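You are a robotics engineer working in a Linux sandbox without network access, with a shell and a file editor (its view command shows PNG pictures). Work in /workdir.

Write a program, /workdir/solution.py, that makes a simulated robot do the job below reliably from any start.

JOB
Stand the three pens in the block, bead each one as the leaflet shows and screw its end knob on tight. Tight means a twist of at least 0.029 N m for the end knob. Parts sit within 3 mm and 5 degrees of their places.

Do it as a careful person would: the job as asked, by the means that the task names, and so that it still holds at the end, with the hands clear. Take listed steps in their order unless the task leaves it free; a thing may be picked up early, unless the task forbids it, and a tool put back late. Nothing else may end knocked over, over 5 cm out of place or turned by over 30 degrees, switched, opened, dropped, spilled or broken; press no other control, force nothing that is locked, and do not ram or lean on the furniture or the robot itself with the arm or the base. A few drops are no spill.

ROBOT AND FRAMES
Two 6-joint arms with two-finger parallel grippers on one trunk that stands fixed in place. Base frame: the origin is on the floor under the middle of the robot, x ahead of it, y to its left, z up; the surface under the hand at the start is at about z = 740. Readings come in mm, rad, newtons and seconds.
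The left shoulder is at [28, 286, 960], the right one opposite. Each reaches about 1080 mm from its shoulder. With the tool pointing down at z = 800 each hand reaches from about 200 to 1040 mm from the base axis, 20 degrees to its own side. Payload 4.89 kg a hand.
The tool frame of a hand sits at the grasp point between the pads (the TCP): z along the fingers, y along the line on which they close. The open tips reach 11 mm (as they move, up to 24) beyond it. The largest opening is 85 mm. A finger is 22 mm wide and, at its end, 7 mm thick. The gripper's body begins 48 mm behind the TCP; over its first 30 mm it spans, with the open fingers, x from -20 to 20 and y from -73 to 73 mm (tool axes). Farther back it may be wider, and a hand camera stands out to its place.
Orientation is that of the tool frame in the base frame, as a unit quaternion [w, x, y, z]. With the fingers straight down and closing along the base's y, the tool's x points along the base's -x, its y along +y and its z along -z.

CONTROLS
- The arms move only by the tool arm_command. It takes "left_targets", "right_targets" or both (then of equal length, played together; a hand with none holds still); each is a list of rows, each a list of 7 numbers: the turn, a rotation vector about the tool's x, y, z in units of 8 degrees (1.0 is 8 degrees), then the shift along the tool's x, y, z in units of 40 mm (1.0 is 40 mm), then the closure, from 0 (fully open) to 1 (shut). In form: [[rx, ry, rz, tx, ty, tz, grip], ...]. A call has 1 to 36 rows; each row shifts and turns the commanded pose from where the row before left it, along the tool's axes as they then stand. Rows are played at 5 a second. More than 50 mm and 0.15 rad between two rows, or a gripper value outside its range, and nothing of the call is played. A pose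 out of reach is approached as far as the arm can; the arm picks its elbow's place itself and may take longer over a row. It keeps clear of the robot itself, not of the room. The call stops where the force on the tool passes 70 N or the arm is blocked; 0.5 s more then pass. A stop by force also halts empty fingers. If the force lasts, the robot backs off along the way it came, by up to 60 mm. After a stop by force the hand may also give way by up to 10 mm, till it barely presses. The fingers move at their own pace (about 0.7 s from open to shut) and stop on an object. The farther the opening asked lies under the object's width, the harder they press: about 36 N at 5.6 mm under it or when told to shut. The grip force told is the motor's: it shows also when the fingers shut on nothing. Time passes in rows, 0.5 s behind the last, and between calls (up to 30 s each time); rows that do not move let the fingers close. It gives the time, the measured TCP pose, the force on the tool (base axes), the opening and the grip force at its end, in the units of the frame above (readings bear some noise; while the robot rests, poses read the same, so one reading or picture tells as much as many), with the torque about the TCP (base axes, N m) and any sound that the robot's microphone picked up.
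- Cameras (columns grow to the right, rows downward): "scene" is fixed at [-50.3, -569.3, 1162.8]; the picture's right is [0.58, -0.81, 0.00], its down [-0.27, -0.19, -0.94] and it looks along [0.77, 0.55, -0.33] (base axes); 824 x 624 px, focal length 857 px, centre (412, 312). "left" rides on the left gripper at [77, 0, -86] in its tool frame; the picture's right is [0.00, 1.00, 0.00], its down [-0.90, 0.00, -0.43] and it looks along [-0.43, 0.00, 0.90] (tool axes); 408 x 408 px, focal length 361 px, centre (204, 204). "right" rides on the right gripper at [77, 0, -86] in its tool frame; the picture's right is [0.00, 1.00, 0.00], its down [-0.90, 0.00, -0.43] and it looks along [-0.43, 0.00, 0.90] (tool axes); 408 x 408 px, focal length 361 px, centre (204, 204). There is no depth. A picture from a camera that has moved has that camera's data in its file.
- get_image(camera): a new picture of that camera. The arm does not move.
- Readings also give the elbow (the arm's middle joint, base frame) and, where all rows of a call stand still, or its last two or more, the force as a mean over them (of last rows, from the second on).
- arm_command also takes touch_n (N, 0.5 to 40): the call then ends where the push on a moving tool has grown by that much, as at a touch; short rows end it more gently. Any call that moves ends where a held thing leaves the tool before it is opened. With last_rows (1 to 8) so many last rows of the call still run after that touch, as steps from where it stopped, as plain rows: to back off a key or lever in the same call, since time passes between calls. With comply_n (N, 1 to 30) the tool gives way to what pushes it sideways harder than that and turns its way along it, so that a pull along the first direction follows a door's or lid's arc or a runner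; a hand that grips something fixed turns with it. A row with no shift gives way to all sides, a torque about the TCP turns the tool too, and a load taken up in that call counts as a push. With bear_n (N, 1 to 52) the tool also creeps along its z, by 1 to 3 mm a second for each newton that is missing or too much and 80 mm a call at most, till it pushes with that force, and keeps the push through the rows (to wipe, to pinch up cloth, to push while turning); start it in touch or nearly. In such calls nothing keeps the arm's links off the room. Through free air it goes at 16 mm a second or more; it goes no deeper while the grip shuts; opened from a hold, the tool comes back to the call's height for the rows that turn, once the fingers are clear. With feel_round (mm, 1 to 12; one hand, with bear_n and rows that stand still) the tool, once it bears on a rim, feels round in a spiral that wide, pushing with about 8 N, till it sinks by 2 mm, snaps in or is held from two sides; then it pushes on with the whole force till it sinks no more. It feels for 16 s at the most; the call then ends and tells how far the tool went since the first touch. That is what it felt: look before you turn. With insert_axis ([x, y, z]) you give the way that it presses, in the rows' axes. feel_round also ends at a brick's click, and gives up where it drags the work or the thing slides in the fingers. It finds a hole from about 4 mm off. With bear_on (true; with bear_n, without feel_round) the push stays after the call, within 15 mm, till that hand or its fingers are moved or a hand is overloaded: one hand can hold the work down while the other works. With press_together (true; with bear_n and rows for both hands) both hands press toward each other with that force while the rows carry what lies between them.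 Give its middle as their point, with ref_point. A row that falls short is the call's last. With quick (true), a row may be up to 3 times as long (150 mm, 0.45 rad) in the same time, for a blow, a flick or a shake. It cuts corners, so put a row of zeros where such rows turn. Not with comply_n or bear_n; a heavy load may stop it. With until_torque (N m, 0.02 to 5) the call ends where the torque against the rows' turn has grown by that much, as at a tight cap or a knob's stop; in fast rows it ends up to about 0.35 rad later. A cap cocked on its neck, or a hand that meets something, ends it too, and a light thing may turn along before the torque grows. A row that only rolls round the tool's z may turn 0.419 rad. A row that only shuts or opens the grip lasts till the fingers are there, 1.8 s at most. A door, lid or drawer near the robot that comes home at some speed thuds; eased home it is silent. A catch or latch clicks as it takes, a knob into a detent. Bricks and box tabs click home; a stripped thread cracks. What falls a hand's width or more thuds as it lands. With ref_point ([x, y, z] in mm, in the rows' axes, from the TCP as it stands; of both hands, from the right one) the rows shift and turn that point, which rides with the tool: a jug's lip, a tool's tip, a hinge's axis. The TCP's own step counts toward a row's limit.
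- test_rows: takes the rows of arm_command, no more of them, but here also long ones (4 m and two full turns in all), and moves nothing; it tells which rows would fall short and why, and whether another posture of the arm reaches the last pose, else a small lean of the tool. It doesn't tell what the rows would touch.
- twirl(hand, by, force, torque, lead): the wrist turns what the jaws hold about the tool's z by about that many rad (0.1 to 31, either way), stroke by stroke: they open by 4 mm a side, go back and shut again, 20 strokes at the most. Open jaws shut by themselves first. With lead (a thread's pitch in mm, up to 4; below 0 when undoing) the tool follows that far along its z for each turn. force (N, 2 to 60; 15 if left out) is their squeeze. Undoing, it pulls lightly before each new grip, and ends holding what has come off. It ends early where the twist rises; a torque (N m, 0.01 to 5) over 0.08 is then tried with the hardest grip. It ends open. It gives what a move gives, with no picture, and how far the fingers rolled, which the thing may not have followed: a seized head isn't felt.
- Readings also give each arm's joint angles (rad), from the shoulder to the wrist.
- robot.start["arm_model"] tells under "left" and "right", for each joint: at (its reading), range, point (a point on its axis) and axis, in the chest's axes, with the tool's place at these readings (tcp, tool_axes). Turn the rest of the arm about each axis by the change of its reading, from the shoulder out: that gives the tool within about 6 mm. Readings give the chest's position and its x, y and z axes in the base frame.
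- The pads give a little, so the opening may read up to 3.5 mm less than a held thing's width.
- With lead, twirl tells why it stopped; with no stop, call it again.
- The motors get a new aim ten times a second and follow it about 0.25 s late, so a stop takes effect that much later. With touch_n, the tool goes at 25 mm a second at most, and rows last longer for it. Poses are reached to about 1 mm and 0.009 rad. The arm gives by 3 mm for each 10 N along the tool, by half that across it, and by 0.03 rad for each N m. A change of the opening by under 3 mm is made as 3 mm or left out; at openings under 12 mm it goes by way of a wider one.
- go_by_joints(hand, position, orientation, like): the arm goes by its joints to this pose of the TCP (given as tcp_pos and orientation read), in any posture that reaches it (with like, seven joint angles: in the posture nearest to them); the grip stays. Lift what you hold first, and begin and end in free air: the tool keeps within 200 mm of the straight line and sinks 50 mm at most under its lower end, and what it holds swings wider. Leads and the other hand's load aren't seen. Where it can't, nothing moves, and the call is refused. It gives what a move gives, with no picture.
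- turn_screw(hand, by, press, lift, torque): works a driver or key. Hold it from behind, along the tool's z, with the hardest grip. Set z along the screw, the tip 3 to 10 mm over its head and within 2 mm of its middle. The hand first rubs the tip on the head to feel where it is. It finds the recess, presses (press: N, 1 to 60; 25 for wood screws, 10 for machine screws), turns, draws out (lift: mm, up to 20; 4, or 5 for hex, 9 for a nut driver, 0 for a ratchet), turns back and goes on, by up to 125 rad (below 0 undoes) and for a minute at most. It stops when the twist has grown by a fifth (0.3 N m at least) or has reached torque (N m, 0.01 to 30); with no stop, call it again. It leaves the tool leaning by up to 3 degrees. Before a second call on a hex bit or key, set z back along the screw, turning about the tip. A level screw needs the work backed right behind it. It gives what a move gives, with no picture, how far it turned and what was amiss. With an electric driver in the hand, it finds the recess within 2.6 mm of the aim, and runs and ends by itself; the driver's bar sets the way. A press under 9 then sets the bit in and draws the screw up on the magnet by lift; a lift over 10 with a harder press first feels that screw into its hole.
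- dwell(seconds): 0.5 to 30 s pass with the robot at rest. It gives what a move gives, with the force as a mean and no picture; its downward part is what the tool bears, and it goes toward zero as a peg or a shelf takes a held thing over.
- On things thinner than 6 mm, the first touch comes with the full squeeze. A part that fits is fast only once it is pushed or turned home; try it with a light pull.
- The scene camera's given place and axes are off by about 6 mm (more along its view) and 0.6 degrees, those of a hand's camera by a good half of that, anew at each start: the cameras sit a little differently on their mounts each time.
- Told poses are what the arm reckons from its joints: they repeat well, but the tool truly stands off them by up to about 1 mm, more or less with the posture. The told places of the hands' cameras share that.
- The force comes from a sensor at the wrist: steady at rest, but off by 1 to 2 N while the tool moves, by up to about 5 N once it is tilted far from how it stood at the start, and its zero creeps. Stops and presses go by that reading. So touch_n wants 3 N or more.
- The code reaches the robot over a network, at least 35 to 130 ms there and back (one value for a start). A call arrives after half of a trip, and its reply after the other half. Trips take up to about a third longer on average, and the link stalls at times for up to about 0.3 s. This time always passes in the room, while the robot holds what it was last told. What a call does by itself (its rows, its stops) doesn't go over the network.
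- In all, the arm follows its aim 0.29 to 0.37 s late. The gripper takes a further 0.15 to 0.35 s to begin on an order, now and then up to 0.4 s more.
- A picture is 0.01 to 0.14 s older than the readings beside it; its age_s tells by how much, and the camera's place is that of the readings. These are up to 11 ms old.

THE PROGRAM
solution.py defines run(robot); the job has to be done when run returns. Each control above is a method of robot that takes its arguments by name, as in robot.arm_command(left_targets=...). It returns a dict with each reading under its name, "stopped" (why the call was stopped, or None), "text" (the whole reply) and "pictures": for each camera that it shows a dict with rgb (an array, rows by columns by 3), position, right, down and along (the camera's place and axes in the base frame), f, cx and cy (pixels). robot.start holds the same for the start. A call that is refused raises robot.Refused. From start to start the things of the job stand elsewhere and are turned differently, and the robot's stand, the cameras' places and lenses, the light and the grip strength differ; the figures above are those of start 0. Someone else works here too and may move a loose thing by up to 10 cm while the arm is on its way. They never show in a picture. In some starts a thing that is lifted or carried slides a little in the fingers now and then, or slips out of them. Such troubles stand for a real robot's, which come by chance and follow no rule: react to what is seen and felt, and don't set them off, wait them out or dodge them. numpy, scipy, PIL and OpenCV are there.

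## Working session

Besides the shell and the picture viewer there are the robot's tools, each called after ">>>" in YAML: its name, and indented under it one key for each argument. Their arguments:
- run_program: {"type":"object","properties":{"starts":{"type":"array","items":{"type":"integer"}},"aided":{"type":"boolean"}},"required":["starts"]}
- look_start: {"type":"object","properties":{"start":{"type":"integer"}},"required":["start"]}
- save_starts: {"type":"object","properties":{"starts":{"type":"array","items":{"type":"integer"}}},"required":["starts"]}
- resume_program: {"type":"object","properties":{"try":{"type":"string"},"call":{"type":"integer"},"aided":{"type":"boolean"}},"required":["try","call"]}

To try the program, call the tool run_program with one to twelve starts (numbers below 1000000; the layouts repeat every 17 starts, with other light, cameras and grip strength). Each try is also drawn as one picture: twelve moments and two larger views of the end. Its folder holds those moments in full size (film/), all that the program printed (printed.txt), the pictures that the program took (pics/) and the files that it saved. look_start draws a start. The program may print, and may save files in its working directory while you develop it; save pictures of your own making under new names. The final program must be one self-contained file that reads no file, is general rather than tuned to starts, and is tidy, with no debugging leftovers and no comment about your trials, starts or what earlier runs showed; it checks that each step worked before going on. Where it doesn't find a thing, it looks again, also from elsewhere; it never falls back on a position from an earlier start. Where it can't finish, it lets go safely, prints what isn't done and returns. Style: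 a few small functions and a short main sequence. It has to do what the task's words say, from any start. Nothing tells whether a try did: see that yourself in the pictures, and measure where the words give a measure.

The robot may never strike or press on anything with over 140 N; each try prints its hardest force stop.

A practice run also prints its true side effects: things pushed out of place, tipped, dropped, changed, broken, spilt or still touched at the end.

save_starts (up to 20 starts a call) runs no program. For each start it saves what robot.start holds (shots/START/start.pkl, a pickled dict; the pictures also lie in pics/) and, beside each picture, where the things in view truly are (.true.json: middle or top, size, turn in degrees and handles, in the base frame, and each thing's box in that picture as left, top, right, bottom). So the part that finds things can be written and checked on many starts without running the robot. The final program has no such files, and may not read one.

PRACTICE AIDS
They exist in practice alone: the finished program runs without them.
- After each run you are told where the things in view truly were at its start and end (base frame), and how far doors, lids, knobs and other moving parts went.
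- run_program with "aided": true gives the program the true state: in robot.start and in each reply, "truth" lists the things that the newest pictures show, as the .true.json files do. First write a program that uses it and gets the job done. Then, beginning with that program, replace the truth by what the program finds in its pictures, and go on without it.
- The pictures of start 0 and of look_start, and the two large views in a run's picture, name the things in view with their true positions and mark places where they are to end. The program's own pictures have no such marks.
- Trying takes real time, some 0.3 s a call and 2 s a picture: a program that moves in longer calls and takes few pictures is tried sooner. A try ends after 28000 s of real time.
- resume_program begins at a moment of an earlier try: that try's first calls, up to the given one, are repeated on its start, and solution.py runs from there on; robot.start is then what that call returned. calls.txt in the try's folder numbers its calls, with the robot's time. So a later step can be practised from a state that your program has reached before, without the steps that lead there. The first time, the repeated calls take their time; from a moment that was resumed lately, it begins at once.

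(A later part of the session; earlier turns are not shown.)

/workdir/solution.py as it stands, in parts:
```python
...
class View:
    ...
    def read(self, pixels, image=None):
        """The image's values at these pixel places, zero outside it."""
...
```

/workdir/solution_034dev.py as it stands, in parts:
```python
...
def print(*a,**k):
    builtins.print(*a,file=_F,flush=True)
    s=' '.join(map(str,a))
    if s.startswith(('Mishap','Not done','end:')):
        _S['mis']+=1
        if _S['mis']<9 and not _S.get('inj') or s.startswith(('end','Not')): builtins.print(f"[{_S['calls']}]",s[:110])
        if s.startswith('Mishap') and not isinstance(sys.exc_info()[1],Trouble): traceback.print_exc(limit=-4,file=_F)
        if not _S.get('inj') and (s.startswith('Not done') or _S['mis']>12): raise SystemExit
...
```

```bash
cd /workdir && cat src/e_job.py
```

```text
# ---------------------------------------------------------------- getting one's bearings

def overview(scene):
    """Pictures of the table from high up; now and then also of its right end, to which a bead may have rolled."""
    views, swing = [], (0, 1, -1)[scene.mishaps % 3]
    for arm, columns in zip(scene.arms, ((290, 50), (-530, -300, -90) if swing < 0 else (-300, -90))):
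        scene.call(arm).release(WIDE)
        for y, (x, tilt) in zip(np.repeat(columns, 2), 2 * ((520, -20), (750, -5), (750, -5), (520, -20))):
            axes = attitude(30 * swing, tilt)
            scene.travel(arm, Pose((x, y + 50 * swing, TABLE + 5) - axes @ (EYE + 400 * SIGHT), axes))
            views.append(arm.snap())
    return views


def study_block(scene, arm, earlier):
    """Look at the empty block from all round, to learn the camera's mount and just where the holes are."""
    views = []
    outward = scene.call(arm).outward(scene.block.p)
    first = outward - 150 + (bearing(scene.block.y) - outward + 150) % 45
    for k, spin in enumerate(np.arange(first, outward + 150, 45)):
        if found := scene.viewpoint(arm, scene.block.p, spin, 215, tilt=(12, -12)[(k + scene.mishaps) % 2]):
            scene.travel(arm, found[1])
            views.append(arm.snap())
    own = views + [view for view in earlier if view.arm is arm]
    return calibrate(arm, own, calibrate(arm, own, scene.block)), views


def follow_block(scene, arm, views, rough, least=1.2):
    """Keep track of the block, which slides easily, where its holes have shifted by more than the least that counts."""
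    block = measure_block(views, rough.moved(arm.offset)).moved(-arm.offset)
    scene.block = block if abs(block(HOLES) - rough(HOLES)).max() > least else rough


def sight_pens(scene, views):
    """Find the pens that still lie, most likely in the rack beside the first."""
    scene.lying = {}
    for colour in LEAFLET:
        if colour not in scene.standing:
            usual = [*scene.cradles.values(), *scene.lying.values(), scene.block][0](PEN_GRASP * UP)
            scene.lying[colour] = sight_pen(views, colour, scene.odds(f"{colour} pen", PLAN, usual))
    scene.cradles = scene.cradles or {colour: pen.moved(3 * UP) for colour, pen in scene.lying.items()}


def survey(scene):
    """Find the block, the mat, the pens that still lie and the loose parts."""
    views = overview(scene)
    scene.mat = find_mat(views)
    if scene.cradles:
        rough = trace_block(views, scene.block)
        arm = scene.call(nearest_arm(scene, rough.p + 100 * UP, scene.arms[1]))
        follow_block(scene, arm, scene.look_around(arm, rough.p, 260), rough)
    else:
        scene.block = find_block(views)
        mat_corners = scene.mat(BLOCK_SHAPE.points / BLOCK_SIZE * MAT_SIZE)
        scene.back = find_leaflet(views, np.vstack([scene.block(BLOCK_SHAPE.points), mat_corners])[:, 0].max() + 25)
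        (right, some), (left, more) = (study_block(scene, arm, views) for arm in scene.arms[::-1])
        scene.block, scene.arms[0].offset = heart_side(views + some + more, right), left.p - right.p
        scene.mat = find_mat(views)
    sight_pens(scene, views)
    scene.notice(views)


# ---------------------------------------------------------------- taking and putting down

def open_width(kind):
    return SHAPES[kind].width + 12 if kind in SHAPES else BARREL_SHAPE.width + 8


def take(scene, arm, kind, pose, tool):
    """Close the fingers on the part or pen at this pose with the given grasp."""
    scene.travel(arm, tool.moved(45 * UP))
    arm.grip(open_width(kind))
    view = arm.snap()
    if kind in SHAPES:
        shape, there = SHAPES[kind], part_shows([view], kind, pose) or scene.hidden(view, pose.p)
    else:
        shape, there = BARREL_SHAPE, barrel_shows(view, pose, kind.split()[0])
    if not there:
        raise Trouble(f"the {kind} has moved")
    if arm.feel(tool, 4) and arm.pose.p[2] > tool.p[2] + 2.5:
        raise Trouble(f"the fingers touched something on the way to the {kind}")
    arm.grip(0)
    if not min(shape.width, shape.height) - 2.5 < arm.gap < shape.width + 4:
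        arm.release(open_width(kind))
        raise Trouble(f"the fingers did not close on the {kind}")
    held = arm.pose.inverse() @ pose
    arm.load = Load(kind, Pose(held.p * (1, 0, 1) if kind in SHAPES else held.p, held.axes))


def check_grip(arm, view):
    """Make sure that a bead or knob has not slid in the fingers. Tells whether its bore is seen to be upright too."""
    kind, pose = arm.load.kind, view.tool @ arm.load.pose
    if abs(slide := slippage(view, SHAPES[kind], pose)) > 2:
        raise Trouble(f"the {kind} part has slid in the fingers")
    return slant(abs(likely_bores([view], kind, pose.p + slide * view.tool.x)[0])) < 8


def righting_tilt(kind, held):
    """The hand's tilt that brings a part held like this nearest to upright, and how far it then still leans."""
    tilts = np.arange(-58, 37, 2.)
    upward = -np.sin(np.radians(tilts)) * held.z[0] - np.cos(np.radians(tilts)) * held.z[2]
    upward = upward if kind == KNOB else abs(upward)
    return tilts[upward.argmax()], np.degrees(np.arccos(min(1, upward.max())))


def resting_place(scene, arm, taker):
    """A tool pose that rests the held part on the mat within the taker's reach, as upright as the hand can turn it."""
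    kind, held = arm.load
    spots = scene.mat(grid(*(np.linspace(-1, 1, 11) * (size / 2 - 28) for size in MAT_SIZE[:2]), 8).reshape(-1, 3))
    spots = [spot for spot in spots[np.argsort(-scene.room(spots))]
             if scene.can_visit(taker, Pose(spot + 25 * unit(spot - taker.shoulder), attitude(0)))][:30]
    for share, spot, spin in product((1, .8, .5, 0), spots, (0, 45, -45, 90, -90, 135, -135)):
        axes = attitude(arm.outward(spot) + spin, share * righting_tilt(kind, held)[0])
        tool = Pose(spot - axes @ held.p, axes)
        if scene.can_visit(arm, tool) and scene.clearance(tool, open_width(kind))[0] > 2:
            return tool.moved(-min(1, scene.clearance(tool, arm.gap)[1]) * UP)
    raise Trouble(f"there is no free spot for the {kind} part")


def set_down(scene, arm, taker):
    """Put a held part on the mat, or a held pen back into the rack."""
    kind, held = arm.load
    tool = resting_place(scene, arm, taker) if kind in SHAPES else scene.cradles[kind.split()[0]] @ held.inverse()
    scene.travel(arm, tool.moved(25 * UP))
    arm.go(tool.moved(10 * UP))
    arm.feel(tool.moved(-6 * UP), 1.2)
    arm.lift(1)
    arm.release(open_width(kind))
    arm.lift(30)
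    if kind in SHAPES:
        scene.remember(kind, tool(held.p))


def withdraw(scene):
    """Put down what is held, let go and park both hands, the one that came from above first."""
    for arm in sorted(scene.arms, key=lambda arm: slant(-arm.aim.z)):
        if arm.load and arm.gap > 6:
            arm.go(scene.overhead(arm, arm.aim))
            set_down(scene, scene.call(arm), arm)
        arm.release(max(arm.opening, min(WIDE, arm.gap + 14)))
        if slant(-arm.aim.z) > 45 and arm.reaches(back := arm.aim.moved(-70 * arm.aim.z)):
            arm.go(back)
        scene.park(arm)


# ---------------------------------------------------------------- pens

CLEAR_OF_PEN = 28.                               # the opening with which fingers pass by a standing pen's barrel


def pen_placement(scene, arm, colour, held):
    """The best tool pose in which a pen held like this stands in its hole, or None."""
    options = []
    for short, spin in product((4, 10, 16), range(0, 360, 15)):
        tool = Pose(scene.seat(colour, arm) + short * UP, turn(spin * UP)) @ held.inverse()
        if scene.can_visit(arm, tool) and min(scene.clearance(tool, CLEAR_OF_PEN)) > 2:
            options.append((short + abs(arm.posture(tool).spin - arm.outward(tool.p)) / 20, tool))
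    return cheapest(options)


def pen_grasp(scene, arm, colour, pen):
    """A grasp, slanted toward the tip, for standing a lying pen up; else one to bring it to the rack; else None."""
    options, far_end = [], max(pen.p, pen(PEN_LENGTH * UP), key=lambda end: end[0])
    for place, tilt, flip in product((PEN_GRASP, 62, 70, 44, 32, 20), (30, 25, 40, 20, 0, -20), (0, 180)):
        axes = turn((slant(pen.z) - 90) * pen.y) @ attitude(bearing(pen.z), -tilt) @ turn(flip * UP)
        tool = Pose(pen(place * UP) - 17 * axes[:, 2], axes)
        shortfall = max(0, 1 - scene.clearance(tool, open_width("pen"))[1])
        tool = tool.moved(shortfall * UP)
        room, held = scene.clearance(tool, open_width("pen"), but=far_end)[0], tool.inverse() @ pen
        if shortfall < 7 and room > -4 and scene.can_visit(arm, tool):
            if shortfall < 2 and room > 0 and tilt > 0 and pen_placement(scene, arm, colour, held):
                return tool
            if scene.can_visit(arm, scene.cradles[colour] @ held.inverse()):
                options.append((shortfall + 2 * max(0, 5 - room) + abs(place - PEN_GRASP) / 20, tool))
    return cheapest(options)


def fetch_pen(scene, colour):
    """Lift a lying pen; returns the arm that holds it."""
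    scene.filled.discard(colour)
    middle, cradle = scene.lying.pop(colour)(BARREL_MIDDLE), scene.cradles[colour]
    for arm in sorted(scene.arms, key=lambda arm: np.linalg.norm(middle - arm.shoulder)):
        scene.call(arm).release(WIDE)
        with scene.seeking(f"{colour} pen", middle):
            pen = measure_pen(scene.look_around(arm, middle, 220), colour, middle)
        if np.linalg.norm(pen(BARREL_MIDDLE) - cradle(BARREL_MIDDLE)) < 8 and abs(pen.z @ cradle.z) > .99:
            scene.cradles[colour] = pen
        if tool := pen_grasp(scene, arm, colour, pen):
            take(scene, arm, f"{colour} pen", pen, tool)
            arm.lift(30)
            return arm
    raise Trouble(f"neither hand can take the {colour} pen")


def hover_pen(scene, arm, colour, height):
    """Hold the pen this high over its hole and see how it sits. Returns the tool pose that seats it and the view."""
    if not (tool := pen_placement(scene, arm, colour, arm.load.pose)):
        raise Trouble(f"the {colour} pen can't be stood up from this grasp")
    scene.travel(arm, tool.moved((DEPTH + height) * UP))
    view = arm.snap()
    if abs(slide := pen_slide(view, arm.pose @ arm.load.pose)) > 3:
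        arm.load = arm.load._replace(pose=arm.load.pose @ Pose(-slide * UP))
    if not barrel_shows(view, arm.pose @ arm.load.pose, colour):
        raise Trouble(f"the {colour} pen is no longer in the fingers")
    return tool, view


def stand_pen(scene, colour):
    arm = fetch_pen(scene, colour)
    hover_pen(scene, arm, colour, 45)
    tool, view = hover_pen(scene, arm, colour, 12)
    hole = scene.seat(colour, arm) + DEPTH * UP
    if (pixel := hole_pixel(view, hole)) is None or np.linalg.norm(pixel - view.project(hole)) > 7:
        raise Trouble(f"the hole for the {colour} pen is not where it was")
    arm.feel(tool, 3, force=8)
    if (arm.pose @ arm.load.pose).p[2] > BLOCK_TOP - 3:
        raise Trouble(f"the {colour} pen does not go into its hole")
    scene.filled.add(colour)
    arm.release(open_width("pen"))
    arm.grip(CLEAR_OF_PEN)
    arm.go(scene.overhead(arm, arm.aim))


def look_at_pen(scene, arm, colour):
    """Pictures of a standing pen's top from three sides."""
    views = scene.look_around(scene.call(arm), scene.seat(colour, arm) + PEN_LENGTH * UP, 146)
    follow_block(scene, arm, views, scene.block)
    return views


def check_pen(scene, colour):
    if not scene.cradles:
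        raise Trouble("the table is not surveyed")
    scene.filled.add(colour)
    arm = min(scene.arms, key=lambda arm: np.linalg.norm(arm.aim.p - scene.seat(colour)))
    arm = nearest_arm(scene, scene.seat(colour) + PEN_LENGTH * UP, arm)
    measure_rod(look_at_pen(scene, arm, colour), scene.seat(colour, arm), COLLAR)
    scene.standing[colour] = []


# ---------------------------------------------------------------- beads and knobs

NUDGES = np.array([0 * X, X, -X, Y, -Y, 0 * X, 2 * X, -2 * X, X + Y, -X - Y, X - Y, Y - X])


def nearest_arm(scene, place, wanted):
    """The wanted arm if it can work at this place, else the other."""
    reach = Pose(place + 15 * unit(place - wanted.shoulder), attitude(wanted.outward(place)))
    return wanted if scene.can_visit(wanted, reach) else scene.other(wanted)


def worker_for(scene, colour):
    return nearest_arm(scene, scene.seat(colour) + PEN_LENGTH * UP, scene.arms[1])


def part_grasp(scene, arm, kind, part):
    """The best grasp of a loose part, or None: with room to spare first of all, then from straight above."""
    shape, options = SHAPES[kind], []
    upright = slant(part.z) < 25
    depth = TIP + 1.5 - (part.p[2] - part(shape.points)[:, 2].min())
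    for tilt, spin, offset in product((0, 10, -10, 20, -20), np.arange(0, 360, 15), (0, 3, -3, 6, -6)):
        axes = attitude(bearing(part.x if upright else part.z) + spin, tilt)
        tool = Pose(part.p - axes @ (offset, 0, depth), axes)
        if not scene.can_visit(arm, tool):
            continue
        room, height = scene.clearance(tool, open_width(kind), but=part.p)
        tool = tool.moved(max(0, 1.2 - height) * UP)
        if room < -6 or tool.local(part.p)[2] > TIP - 2.8:
            continue
        cost = max(0, 8 - room) + max(0, 1.2 - height) + abs(arm.posture(tool).spin - arm.outward(tool.p) - 100) / 200
        if upright:
            cost += 1.5 * abs(offset) + 4 * (shape is HEXAGON and spin % 60 != 30)
        else:
            righting, leaning_still = righting_tilt(kind, tool.inverse() @ part)
            cost += leaning_still + 2 * abs(offset - 6 * np.sign(righting))
        options.append(((max(0, -room), abs(tilt), cost), tool))
    return cheapest(options)


def locate(scene, kind, wanted):
    """Find a loose part of this kind at close range; returns the arm that saw it and its pose."""
    for _ in range(4):
        if not scene.loose[kind]:
            break
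        place = scene.loose[kind][0][1]
        arm = scene.call(nearest_arm(scene, place, wanted))
        arm.release(WIDE)
        with suppress(Trouble), scene.seeking(kind, place):
            views = scene.look_around(arm, place, 170)
            scene.notice(views)
            near = [seen for _, seen in scene.loose[kind] if np.linalg.norm(seen - place) < 25]
            part = measure_part(views, kind, (near or [place])[0])
            scene.remember(kind, part.p)
            return arm, part
        scene.forget(kind, place)
    raise Trouble(f"no loose {kind} part is found")


def fetch_part(scene, worker, kind):
    """Get an upright part into the worker's hand, first standing it up or handing it over where that is needed."""
    for round_ in range(7):
        looker, part = locate(scene, kind, worker)
        for arm in (looker, scene.other(looker)):
            if tool := part_grasp(scene, arm, kind, part):
                break
        else:
            raise Trouble(f"there is no room to take the {kind} part")
        take(scene, scene.call(arm), kind, part, tool)
        scene.forget(kind, part.p)
        arm.lift(30)
        if arm is worker and slant(-arm.load.pose.z) < 6 + round_ and abs(arm.load.pose.p[0]) < 2:
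            return
        set_down(scene, arm, worker)
    raise Trouble(f"the {kind} part will not stand upright")


def peck(arm, pen, mouth, depth):
    """Lower a point of the held part along the rod till it touches. Tells how far below the rod's top it came."""
    axes = attitude(arm.outward(pen.p) + 140)
    top = Pose(pen(PEN_LENGTH * UP) - axes @ mouth, axes)
    above = top.moved(8 * UP)
    arm.go(arm.aim.moved(max(0, above.p[2] - arm.aim.p[2]) * UP), above, top.moved(5 * UP))
    arm.feel(top.moved(-depth * pen.z), 1.5)
    return top.p[2] - arm.pose.p[2]


def thread_part(scene, colour, kind):
    """Lower a bead or knob over the pen's rod, and let go of it there."""
    arm = worker_for(scene, colour)
    fetch_part(scene, arm, kind)
    mouth = arm.load.pose.p + SHAPES[kind].height / 2 * UP
    for _ in range(2):
        views = look_at_pen(scene, arm, colour)
        upright = check_grip(arm, views[-1])
        pen = measure_rod(views, scene.seat(colour, arm), stack_height(scene.standing[colour]))
        depth, enough, nudges = 16, 10, 1.3 * NUDGES[:5]
        if kind == KNOB:                         # it goes on only a little deeper than where its rim meets the rod
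            depth, enough, nudges = 8, max(-2, peck(arm, pen, mouth + 2.6 * Y, 4)) + 2, .6 * NUDGES
        for nudge in nudges:
            if peck(arm, pen, mouth + nudge, depth) > enough:
                arm.release(open_width(kind))
                return arm.go(scene.overhead(arm, arm.aim))
            if kind != KNOB and not upright:     # tried beside the middle, a tilted bead may slide past the rod
                raise Trouble(f"the {kind} bead has turned in the fingers")
        arm.lift(12)
    raise Trouble(f"the {kind} part does not go onto the {colour} pen")


def part_on_pen(scene, arm, colour, kind):
    """Where this part is seen on top of the pen's other beads."""
    below = [part for part in scene.standing[colour] if part != kind]
    place = scene.seat(colour, arm) + (stack_height(below) + SHAPES[kind].height / 2) * UP
    part = measure_part(look_at_pen(scene, arm, colour), kind, place, upright=True)
    if abs(part.p - place).max() > 6:
        raise Trouble(f"the {kind} part does not sit on the {colour} pen")
    return part


def check_part(scene, colour, kind):
    scene.topmost[colour] = part_on_pen(scene, worker_for(scene, colour), colour, kind)
    scene.standing[colour].append(kind)


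# ---------------------------------------------------------------- screwing

KNOB_GRASP = 19.5                                # the TCP's height over the middle of a knob that sits on its pen


def barrel_hold(scene, colour):
    """The arm that turns this pen's knob, and the roomiest pose in which the other holds the barrel."""
    options, top = [], scene.seat(colour) + (PEN_LENGTH + 20) * UP
    for worker, side, skew in product(scene.arms, (90, -90), (0, 8, -8, 16, -16)):
        helper, axes = scene.other(worker), attitude(bearing(scene.block.x) + side + skew, 56)
        hold = Pose(scene.seat(colour, helper) + 59 * UP - 17 * axes[:, 2], axes)
        stroke = [Pose(top, attitude(worker.outward(top) + spin)) for spin in range(-140, 141, 40)]
        if (all(scene.can_visit(worker, tool) for tool in stroke)
                and scene.can_visit(helper, hold) and scene.can_visit(helper, hold.moved(-70 * hold.z))):
            holding = helper.posture(hold)
            gap = min(20, *(arms_apart(worker.posture(tool), holding) for tool in stroke))
            if gap > 0:
                gap = min(gap, scene.passage(worker, stroke[-1], holding)[1] - 20)
                options.append((gap - abs(skew) / 3 + 5 * (worker is worker_for(scene, colour)), worker, hold))
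    if not options:
        raise Trouble(f"no hand can hold the {colour} pen while the other turns")
    return max(options, key=lambda option: option[0])[1:]


def turn_tight(arm):
    """Turn the held knob stroke by stroke until it keeps bearing well over the twist asked. Ends open."""
    first = arm.posture(arm.pose).spin

    def turned():
        return first - arm.posture(arm.pose).spin
    for _ in range(20):
        twists = 3 * [arm.twist]                 # single readings are noisy, so the median of three counts
        resisted = arm.roll(260, until_torque=1.7 * TIGHT)
        last = min(turned() + 50, 285)
        while resisted and turned() < last and np.median(twists[-3:]) - twists[0] < 2.8 * TIGHT:
            arm.roll(6)
            twists.append(arm.twist)
        arm.release(22)
        if np.median(twists[-3:]) - max(arm.twist, twists[0]) > 2 * TIGHT:
            return
        arm.roll(-turned())
        arm.grip(0)
        if arm.gap < 9:
            raise Trouble("the knob is no longer in the fingers")
    raise Trouble("the knob does not come tight")


def screw_knob(scene, colour):
    worker, hold = barrel_hold(scene, colour)
    knob = part_on_pen(scene, worker, colour, KNOB)
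    helper = scene.call(scene.other(worker))
    helper.grip(CLEAR_OF_PEN)
    scene.travel(helper, hold.moved(-70 * hold.z))
    if helper.feel(hold, 5, force=6):
        raise Trouble(f"the fingers touched something on the way to the {colour} pen")
    tool = Pose(knob.p + KNOB_GRASP * UP, attitude(worker.outward(knob.p) + 140))
    worker.go(*scene.passage(worker, tool, helper.posture(hold))[0][1:])
    take(scene, worker, KNOB, knob, tool)
    worker.load = None
    worker.go(worker.aim.moved((scene.seat(colour, worker) - knob.p) * (1, 1, 0)))
    helper.grip(0)
    if abs(helper.gap - BARREL_SHAPE.width) > 2.5:
        raise Trouble(f"the fingers did not close on the {colour} pen")
    turn_tight(worker)
    scene.tight.add(colour)
    withdraw(scene)


def check_knob(scene, colour):
    if colour not in scene.tight:
        raise Trouble(f"the {colour} pen's knob is not tight")
    if part_on_pen(scene, worker_for(scene, colour), colour, KNOB).p[2] > scene.topmost[colour].p[2] - 1:
        raise Trouble(f"the {colour} pen's knob has not gone down its thread")


# ---------------------------------------------------------------- righting

def pen_lean(scene, arm, colour):
    """The pose of a finished pen's knob, and how far that stands to the side of the pen's hole."""
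    views = look_at_pen(scene, arm, colour)
    follow_block(scene, arm, views, scene.block, least=0)
    place = scene.seat(colour, arm) + PEN_LENGTH * UP
    knob = measure_part(views, KNOB, place, upright=True)
    return knob, (knob.p - place) * (1, 1, 0)


def right_pen(scene, colour):
    """If a pen leans in its hole, ease it upright by its knob. Tells whether it leaned."""
    arm = worker_for(scene, colour)
    knob, lean = pen_lean(scene, arm, colour)
    if leans := np.linalg.norm(lean) > TOLERANCE - 1:
        over_tip = knob.p - lean - unit(lean)    # the tip stands a little to the hole's other side
        outward = arm.outward(knob.p)
        axes = attitude(outward + (bearing(lean) - outward) % 180 - 90)
        take(scene, arm, KNOB, knob, Pose(over_tip + KNOB_GRASP * UP, axes))
        arm.release(open_width(KNOB))
        arm.lift(30)
    return leans


def right_pens(scene):
    """Go over the finished pens until none leans, since righting one may shake the others."""
    for _ in range(4):
        if not any([right_pen(scene, colour) for colour in sorted(scene.tight)]):
            return


def check_upright(scene):
    for colour in sorted(scene.tight):
        if np.linalg.norm(pen_lean(scene, worker_for(scene, colour), colour)[1]) > TOLERANCE:
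            raise Trouble(f"the {colour} pen leans")


# ---------------------------------------------------------------- the job

def achieve(scene, step, check, *what):
    """Do a step and check it. After a mishap, clear the hands, look at everything anew and try again."""
    for round_ in range(10):
        try:
            if round_:
                withdraw(scene)
                with suppress(Trouble):
                    check(scene, *what)
                    return True
            if round_ or not scene.cradles:
                survey(scene)
            step(scene, *what)
            check(scene, *what)
            return True
        except Exception as mishap:
            scene.mishaps += 1
            print(f"Mishap: {mishap}")
    return False


def steps():
    """The job in the leaflet's order, as (words, step, check, pen colour, ...)."""
    for colour in LEAFLET:
        yield f"stand the {colour} pen in the block", stand_pen, check_pen, colour
    for layer, (colour, beads) in product(range(3), LEAFLET.items()):
        yield f"thread the {beads[layer]} bead on the {colour} pen", thread_part, check_part, colour, beads[layer]
    for colour in LEAFLET:
        yield f"put a knob on the {colour} pen", thread_part, check_part, colour, KNOB
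        yield f"screw the {colour} pen's knob tight", screw_knob, check_knob, colour


def run(robot):
    scene, given_up = Scene(robot), set()
    for words, step, check, colour, *part in steps():
        if colour in given_up or not achieve(scene, step, check, colour, *part):
            given_up.add(colour)
            print(f"Not done: {words}.")
    if scene.tight and not achieve(scene, right_pens, check_upright):
        print("Not done: set the pens upright.")
    with suppress(Trouble, robot.Refused):
        withdraw(scene)
        for arm in scene.arms:
            arm.go(arm.start)
```

```bash
cd /workdir && cp solution.py solution_040.py && cp -r src src_040 && python - <<'E'
import ast,re
s=open('solution.py').read()
t=ast.parse(s)
names=[]
for n in ast.walk(t):
    if isinstance(n,(ast.FunctionDef,ast.ClassDef)): names.append(n.name)
for n in t.body:
    if isinstance(n,ast.Assign):
        for x in ast.walk(n.targets[0]):
            if isinstance(x,ast.Name): names.append(x.id)
    if isinstance(n,(ast.Import,ast.ImportFrom)):
        for a in n.names: names.append(a.asname or a.name)
for k in names:
    if len(re.findall(r'\b'+k+r'\b',s))<2: print('unused',k)
print(re.findall(r'open\(|truth|pickle|imwrite|DEBUG',s))
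E
grep -h LEAN runs/039_start*/log.txt | head -60; ls runs/039_start120
```

```text
unused __call__
unused __matmul__
[]
  [1182 pic289] LEAN black [-1.0, -2.3] |2.5| z882.0 TRUE block [760.0, 93.0] -128.0 [0.0, 0.0]T0 [-0.2, -0.9]T0 [0.2, -2.1]T1
  [1196 pic293] LEAN pink [-0.1, -1.0] |1.0| z881.4 TRUE block [760.0, 93.0] -128.0 [0.0, 0.0]T0 [-0.2, -0.9]T0 [1.2, 3.9]T2
  [1205 pic296] LEAN teal [-0.3, -0.5] |0.6| z881.6 TRUE block [760.0, 93.0] -128.0 [0.0, 0.0]T0 [-0.2, -0.9]T0 [1.2, 3.9]T2
  [1211 pic299] LEAN black [0.2, 3.3] |3.3| z882.1 TRUE block [760.0, 93.0] -128.0 [0.0, 0.0]T0 [-0.2, -0.9]T0 [1.2, 3.9]T2
  [1227 pic303] LEAN pink [-0.1, -1.0] |1.0| z881.6 TRUE block [760.0, 93.0] -128.0 [0.0, 0.0]T0 [-0.2, -0.9]T0 [0.2, -2.1]T1
  [1235 pic306] LEAN teal [-0.4, -0.3] |0.5| z881.5 TRUE block [760.0, 93.0] -128.0 [0.0, 0.0]T0 [-0.2, -0.9]T0 [0.2, -2.1]T1
  [1241 pic309] LEAN black [-0.8, -2.6] |2.7| z881.9 TRUE block [760.0, 93.0] -128.0 [0.0, 0.0]T0 [-0.2, -0.9]T0 [0.2, -2.1]T1
  [1255 pic313] LEAN pink [-0.1, -1.1] |1.1| z881.3 TRUE block [760.0, 93.0] -128.0 [0.0, 0.0]T0 [-0.2, -0.9]T0 [0.2, 3.9]T2
  [1263 pic316] LEAN teal [-0.3, -0.5] |0.6| z881.7 TRUE block [760.0, 93.0] -128.0 [0.0, 0.0]T0 [-0.2, -0.9]T0 [0.2, 3.9]T2
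  [1269 pic319] LEAN black [-0.2, 3.2] |3.2| z882.0 TRUE block [760.0, 93.0] -128.0 [0.0, 0.0]T0 [-0.2, -0.9]T0 [0.2, 3.9]T2
  [1284 pic323] LEAN pink [0.1, -1.1] |1.1| z881.4 TRUE block [760.0, 93.0] -128.0 [0.0, 0.0]T0 [-0.2, -0.9]T0 [1.2, -0.1]T0
  [1292 pic326] LEAN teal [-0.4, -0.3] |0.5| z881.5 TRUE block [760.0, 93.0] -128.0 [0.0, 0.0]T0 [-0.2, -0.9]T0 [1.2, -0.1]T0
  [1298 pic329] LEAN black [0.1, 0.1] |0.2| z882.0 TRUE block [760.0, 93.0] -128.0 [0.0, 0.0]T0 [-0.2, -0.9]T0 [1.2, -0.1]T0
  [1305 pic332] LEAN pink [0.0, -1.1] |1.1| z881.5 TRUE block [760.0, 93.0] -128.0 [0.0, 0.0]T0 [-0.2, -0.9]T0 [1.2, -0.1]T0
  [1312 pic335] LEAN teal [-0.3, -0.5] |0.6| z881.6 TRUE block [760.0, 93.0] -128.0 [0.0, 0.0]T0 [-0.2, -0.9]T0 [1.2, -0.1]T0
  [839 pic218] LEAN black [0.2, -2.8] |2.8| z881.7 TRUE block [757.0, 64.0] 150.0 [0.7, -2.0]T1 [-1.0, -1.0]T0 [-1.7, -1.0]T1
  [852 pic222] LEAN pink [-1.8, -1.1] |2.1| z882.0 TRUE block [757.0, 64.0] 150.0 [0.7, -1.0]T1 [-1.0, -1.0]T0 [-1.7, -1.0]T1
  [865 pic226] LEAN teal [-0.8, -0.3] |0.9| z881.9 TRUE block [757.0, 64.0] 150.0 [0.7, -1.0]T1 [-1.0, -1.0]T0 [0.3, -3.0]T1
  [871 pic229] LEAN black [0.5, -1.6] |1.7| z881.8 TRUE block [757.0, 64.0] 150.0 [0.7, -1.0]T1 [-1.0, -1.0]T0 [0.3, -3.0]T1
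  [877 pic232] LEAN pink [0.7, -1.9] |2.0| z881.8 TRUE block [757.0, 64.0] 150.0 [0.7, -1.0]T1 [-1.0, -1.0]T0 [0.3, -3.0]T1
  [890 pic236] LEAN teal [-1.1, -0.6] |1.2| z881.9 TRUE block [757.0, 64.0] 150.0 [0.7, -1.0]T1 [-1.0, -1.0]T0 [0.3, -2.0]T1
  [896 pic239] LEAN black [0.6, -1.6] |1.7| z881.7 TRUE block [757.0, 64.0] 150.0 [0.7, -1.0]T1 [-1.0, -1.0]T0 [0.3, -2.0]T1
  [902 pic242] LEAN pink [0.6, -2.0] |2.1| z881.7 TRUE block [757.0, 64.0] 150.0 [0.7, -1.0]T1 [-1.0, -1.0]T0 [0.3, -2.0]T1
  [915 pic246] LEAN teal [-0.9, -0.4] |1.0| z881.6 TRUE block [757.0, 64.0] 150.0 [0.7, -1.0]T1 [-1.0, -1.0]T0 [-0.7, 1.0]T1
  [921 pic249] LEAN black [0.6, -1.6] |1.7| z881.6 TRUE block [757.0, 64.0] 150.0 [0.7, -1.0]T1 [-1.0, -1.0]T0 [-0.7, 1.0]T1
  [928 pic252] LEAN pink [-0.4, 1.5] |1.5| z881.9 TRUE block [757.0, 64.0] 150.0 [0.7, -1.0]T1 [-1.0, -1.0]T0 [-0.7, 1.0]T1
  [934 pic255] LEAN teal [-1.0, -0.6] |1.2| z881.6 TRUE block [757.0, 64.0] 150.0 [0.7, -1.0]T1 [-1.0, -1.0]T0 [-0.7, 1.0]T1
  [940 pic258] LEAN black [0.6, -1.6] |1.8| z881.9 TRUE block [757.0, 64.0] 150.0 [0.7, -1.0]T1 [-1.0, -1.0]T0 [-0.7, 1.0]T1
  [946 pic261] LEAN pink [-0.4, 1.4] |1.4| z882.0 TRUE block [757.0, 64.0] 150.0 [0.7, -1.0]T1 [-1.0, -1.0]T0 [-0.7, 1.0]T1
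  [952 pic264] LEAN teal [-0.8, -0.4] |0.9| z881.5 TRUE block [757.0, 64.0] 150.0 [0.7, -1.0]T1 [-1.0, -1.0]T0 [-0.7, 1.0]T1
  [910 pic241] LEAN black [0.1, 0.1] |0.1| z881.6 TRUE block [687.0, 89.0] -114.0 [0.2, 0.6]T0 [-1.2, 2.4]T1 [0.0, 0.0]T0
  [916 pic244] LEAN pink [-1.0, 2.6] |2.8| z882.2 TRUE block [687.0, 89.0] -114.0 [0.2, 0.6]T0 [-1.2, 2.4]T1 [0.0, 0.0]T0
  [929 pic248] LEAN teal [-0.5, -0.3] |0.6| z882.0 TRUE block [687.0, 89.0] -114.0 [0.2, 0.6]T0 [0.8, -1.6]T1 [0.0, 0.0]T0
  [935 pic251] LEAN black [0.2, -0.0] |0.2| z881.7 TRUE block [687.0, 89.0] -114.0 [0.2, 0.6]T0 [0.8, -1.6]T1 [0.0, 0.0]T0
  [941 pic254] LEAN pink [0.2, -1.6] |1.6| z881.9 TRUE block [687.0, 89.0] -114.0 [0.2, 0.6]T0 [0.8, -1.6]T1 [0.0, 0.0]T0
  [947 pic257] LEAN teal [-0.7, -0.2] |0.7| z881.7 TRUE block [687.0, 89.0] -114.0 [0.2, 0.6]T0 [0.8, -1.6]T1 [0.0, 0.0]T0
  [953 pic260] LEAN black [0.0, 0.0] |0.1| z881.9 TRUE block [687.0, 89.0] -114.0 [0.2, 0.6]T0 [0.8, -1.6]T1 [0.0, 0.0]T0
  [959 pic263] LEAN pink [0.1, -1.6] |1.6| z882.3 TRUE block [687.0, 89.0] -114.0 [0.2, 0.6]T0 [0.8, -1.6]T1 [0.0, 0.0]T0
  [965 pic266] LEAN teal [-0.8, -0.2] |0.8| z882.0 TRUE block [687.0, 89.0] -114.0 [0.2, 0.6]T0 [0.8, -1.6]T1 [0.0, 0.0]T0
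  [1097 pic274] LEAN black [-2.9, -1.7] |3.4| z881.9 TRUE block [652.0, -18.0] 165.0 [-1.9, -2.0]T1 [-3.1, -3.0]T2 [-1.0, -2.0]T1
  [1110 pic278] LEAN pink [-1.8, -1.7] |2.5| z881.9 TRUE block [652.0, -18.0] 165.0 [-1.9, -2.0]T1 [-1.1, -3.0]T1 [-1.0, -2.0]T1
  [1124 pic282] LEAN teal [-0.5, -1.1] |1.2| z881.7 TRUE block [652.0, -18.0] 165.0 [-1.9, 0.0]T1 [-1.1, -3.0]T1 [-1.0, -2.0]T1
  [1130 pic285] LEAN black [-0.6, -1.9] |2.0| z882.2 TRUE block [652.0, -18.0] 165.0 [-1.9, 0.0]T1 [-1.1, -3.0]T1 [-1.0, -2.0]T1
  [1136 pic288] LEAN pink [-1.4, -0.1] |1.4| z882.1 TRUE block [652.0, -18.0] 165.0 [-1.9, 0.0]T1 [-1.1, -3.0]T1 [-1.0, -2.0]T1
  [1142 pic291] LEAN teal [-0.5, -1.1] |1.2| z881.9 TRUE block [652.0, -18.0] 165.0 [-1.9, 0.0]T1 [-1.1, -3.0]T1 [-1.0, -2.0]T1
  [1148 pic294] LEAN black [-0.7, -2.1] |2.2| z881.9 TRUE block [652.0, -18.0] 165.0 [-1.9, 0.0]T1 [-1.1, -3.0]T1 [-1.0, -2.0]T1
  [1154 pic297] LEAN pink [-1.3, -0.0] |1.3| z881.8 TRUE block [652.0, -18.0] 165.0 [-1.9, 0.0]T1 [-1.1, -3.0]T1 [-1.0, -2.0]T1
  [1160 pic300] LEAN teal [-0.4, -1.1] |1.2| z881.8 TRUE block [652.0, -18.0] 165.0 [-1.9, 0.0]T1 [-1.1, -3.0]T1 [-1.0, -2.0]T1
  [964 pic242] LEAN black [-0.3, 0.1] |0.3| z880.3 TRUE block [787.0, 9.0] 9.0 [-0.2, -0.7]T0 [-1.0, -1.0]T0 [1.2, 2.7]T1
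  [973 pic245] LEAN pink [0.8, 2.4] |2.6| z882.4 TRUE block [787.0, 9.0] 9.0 [-0.2, -0.7]T0 [-1.0, -1.0]T0 [1.2, 2.7]T1
  [986 pic249] LEAN teal [-0.5, -0.6] |0.8| z882.1 TRUE block [787.0, 9.0] 9.0 [-0.2, -0.7]T0 [-1.0, -1.0]T0 [-1.8, 1.7]T1
  [994 pic252] LEAN black [-0.4, 0.1] |0.4| z880.3 TRUE block [787.0, 9.0] 9.0 [-0.2, -0.7]T0 [-1.0, -1.0]T0 [-1.8, 1.7]T1
  [1002 pic255] LEAN pink [-1.6, 1.7] |2.3| z882.6 TRUE block [787.0, 9.0] 9.0 [-0.2, -0.7]T0 [-1.0, -1.0]T0 [-1.8, 1.7]T1
  [1015 pic259] LEAN teal [-0.5, -0.5] |0.7| z882.3 TRUE block [787.0, 9.0] 9.0 [-0.2, -0.7]T0 [-1.0, -1.0]T0 [0.2, -0.3]T0
  [1023 pic262] LEAN black [-0.5, 0.1] |0.5| z880.3 TRUE block [787.0, 9.0] 9.0 [-0.2, -0.7]T0 [-1.0, -1.0]T0 [0.2, -0.3]T0
  [1031 pic265] LEAN pink [0.4, -0.5] |0.6| z882.5 TRUE block [787.0, 9.0] 9.0 [-0.2, -0.7]T0 [-1.0, -1.0]T0 [0.2, -0.3]T0
  [1037 pic268] LEAN teal [-0.5, -0.8] |0.9| z882.1 TRUE block [787.0, 9.0] 9.0 [-0.2, -0.7]T0 [-1.0, -1.0]T0 [0.2, -0.3]T0
  [1045 pic271] LEAN black [-0.5, 0.3] |0.6| z880.2 TRUE block [787.0, 9.0] 9.0 [-0.2, -0.7]T0 [-1.0, -1.0]T0 [0.2, -0.3]T0
  [1053 pic274] LEAN pink [0.3, -0.7] |0.8| z882.4 TRUE block [787.0, 9.0] 9.0 [-0.2, -0.7]T0 [-1.0, -1.0]T0 [0.2, -0.3]T0
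  [1059 pic277] LEAN teal [-0.5, -0.5] |0.8| z882.2 TRUE block [787.0, 9.0] 9.0 [-0.2, -0.7]T0 [-1.0, -1.0]T0 [0.2, -0.3]T0
calls.txt
data.pkl
film
film.png
log.txt
pics
printed.txt
solution.py
```

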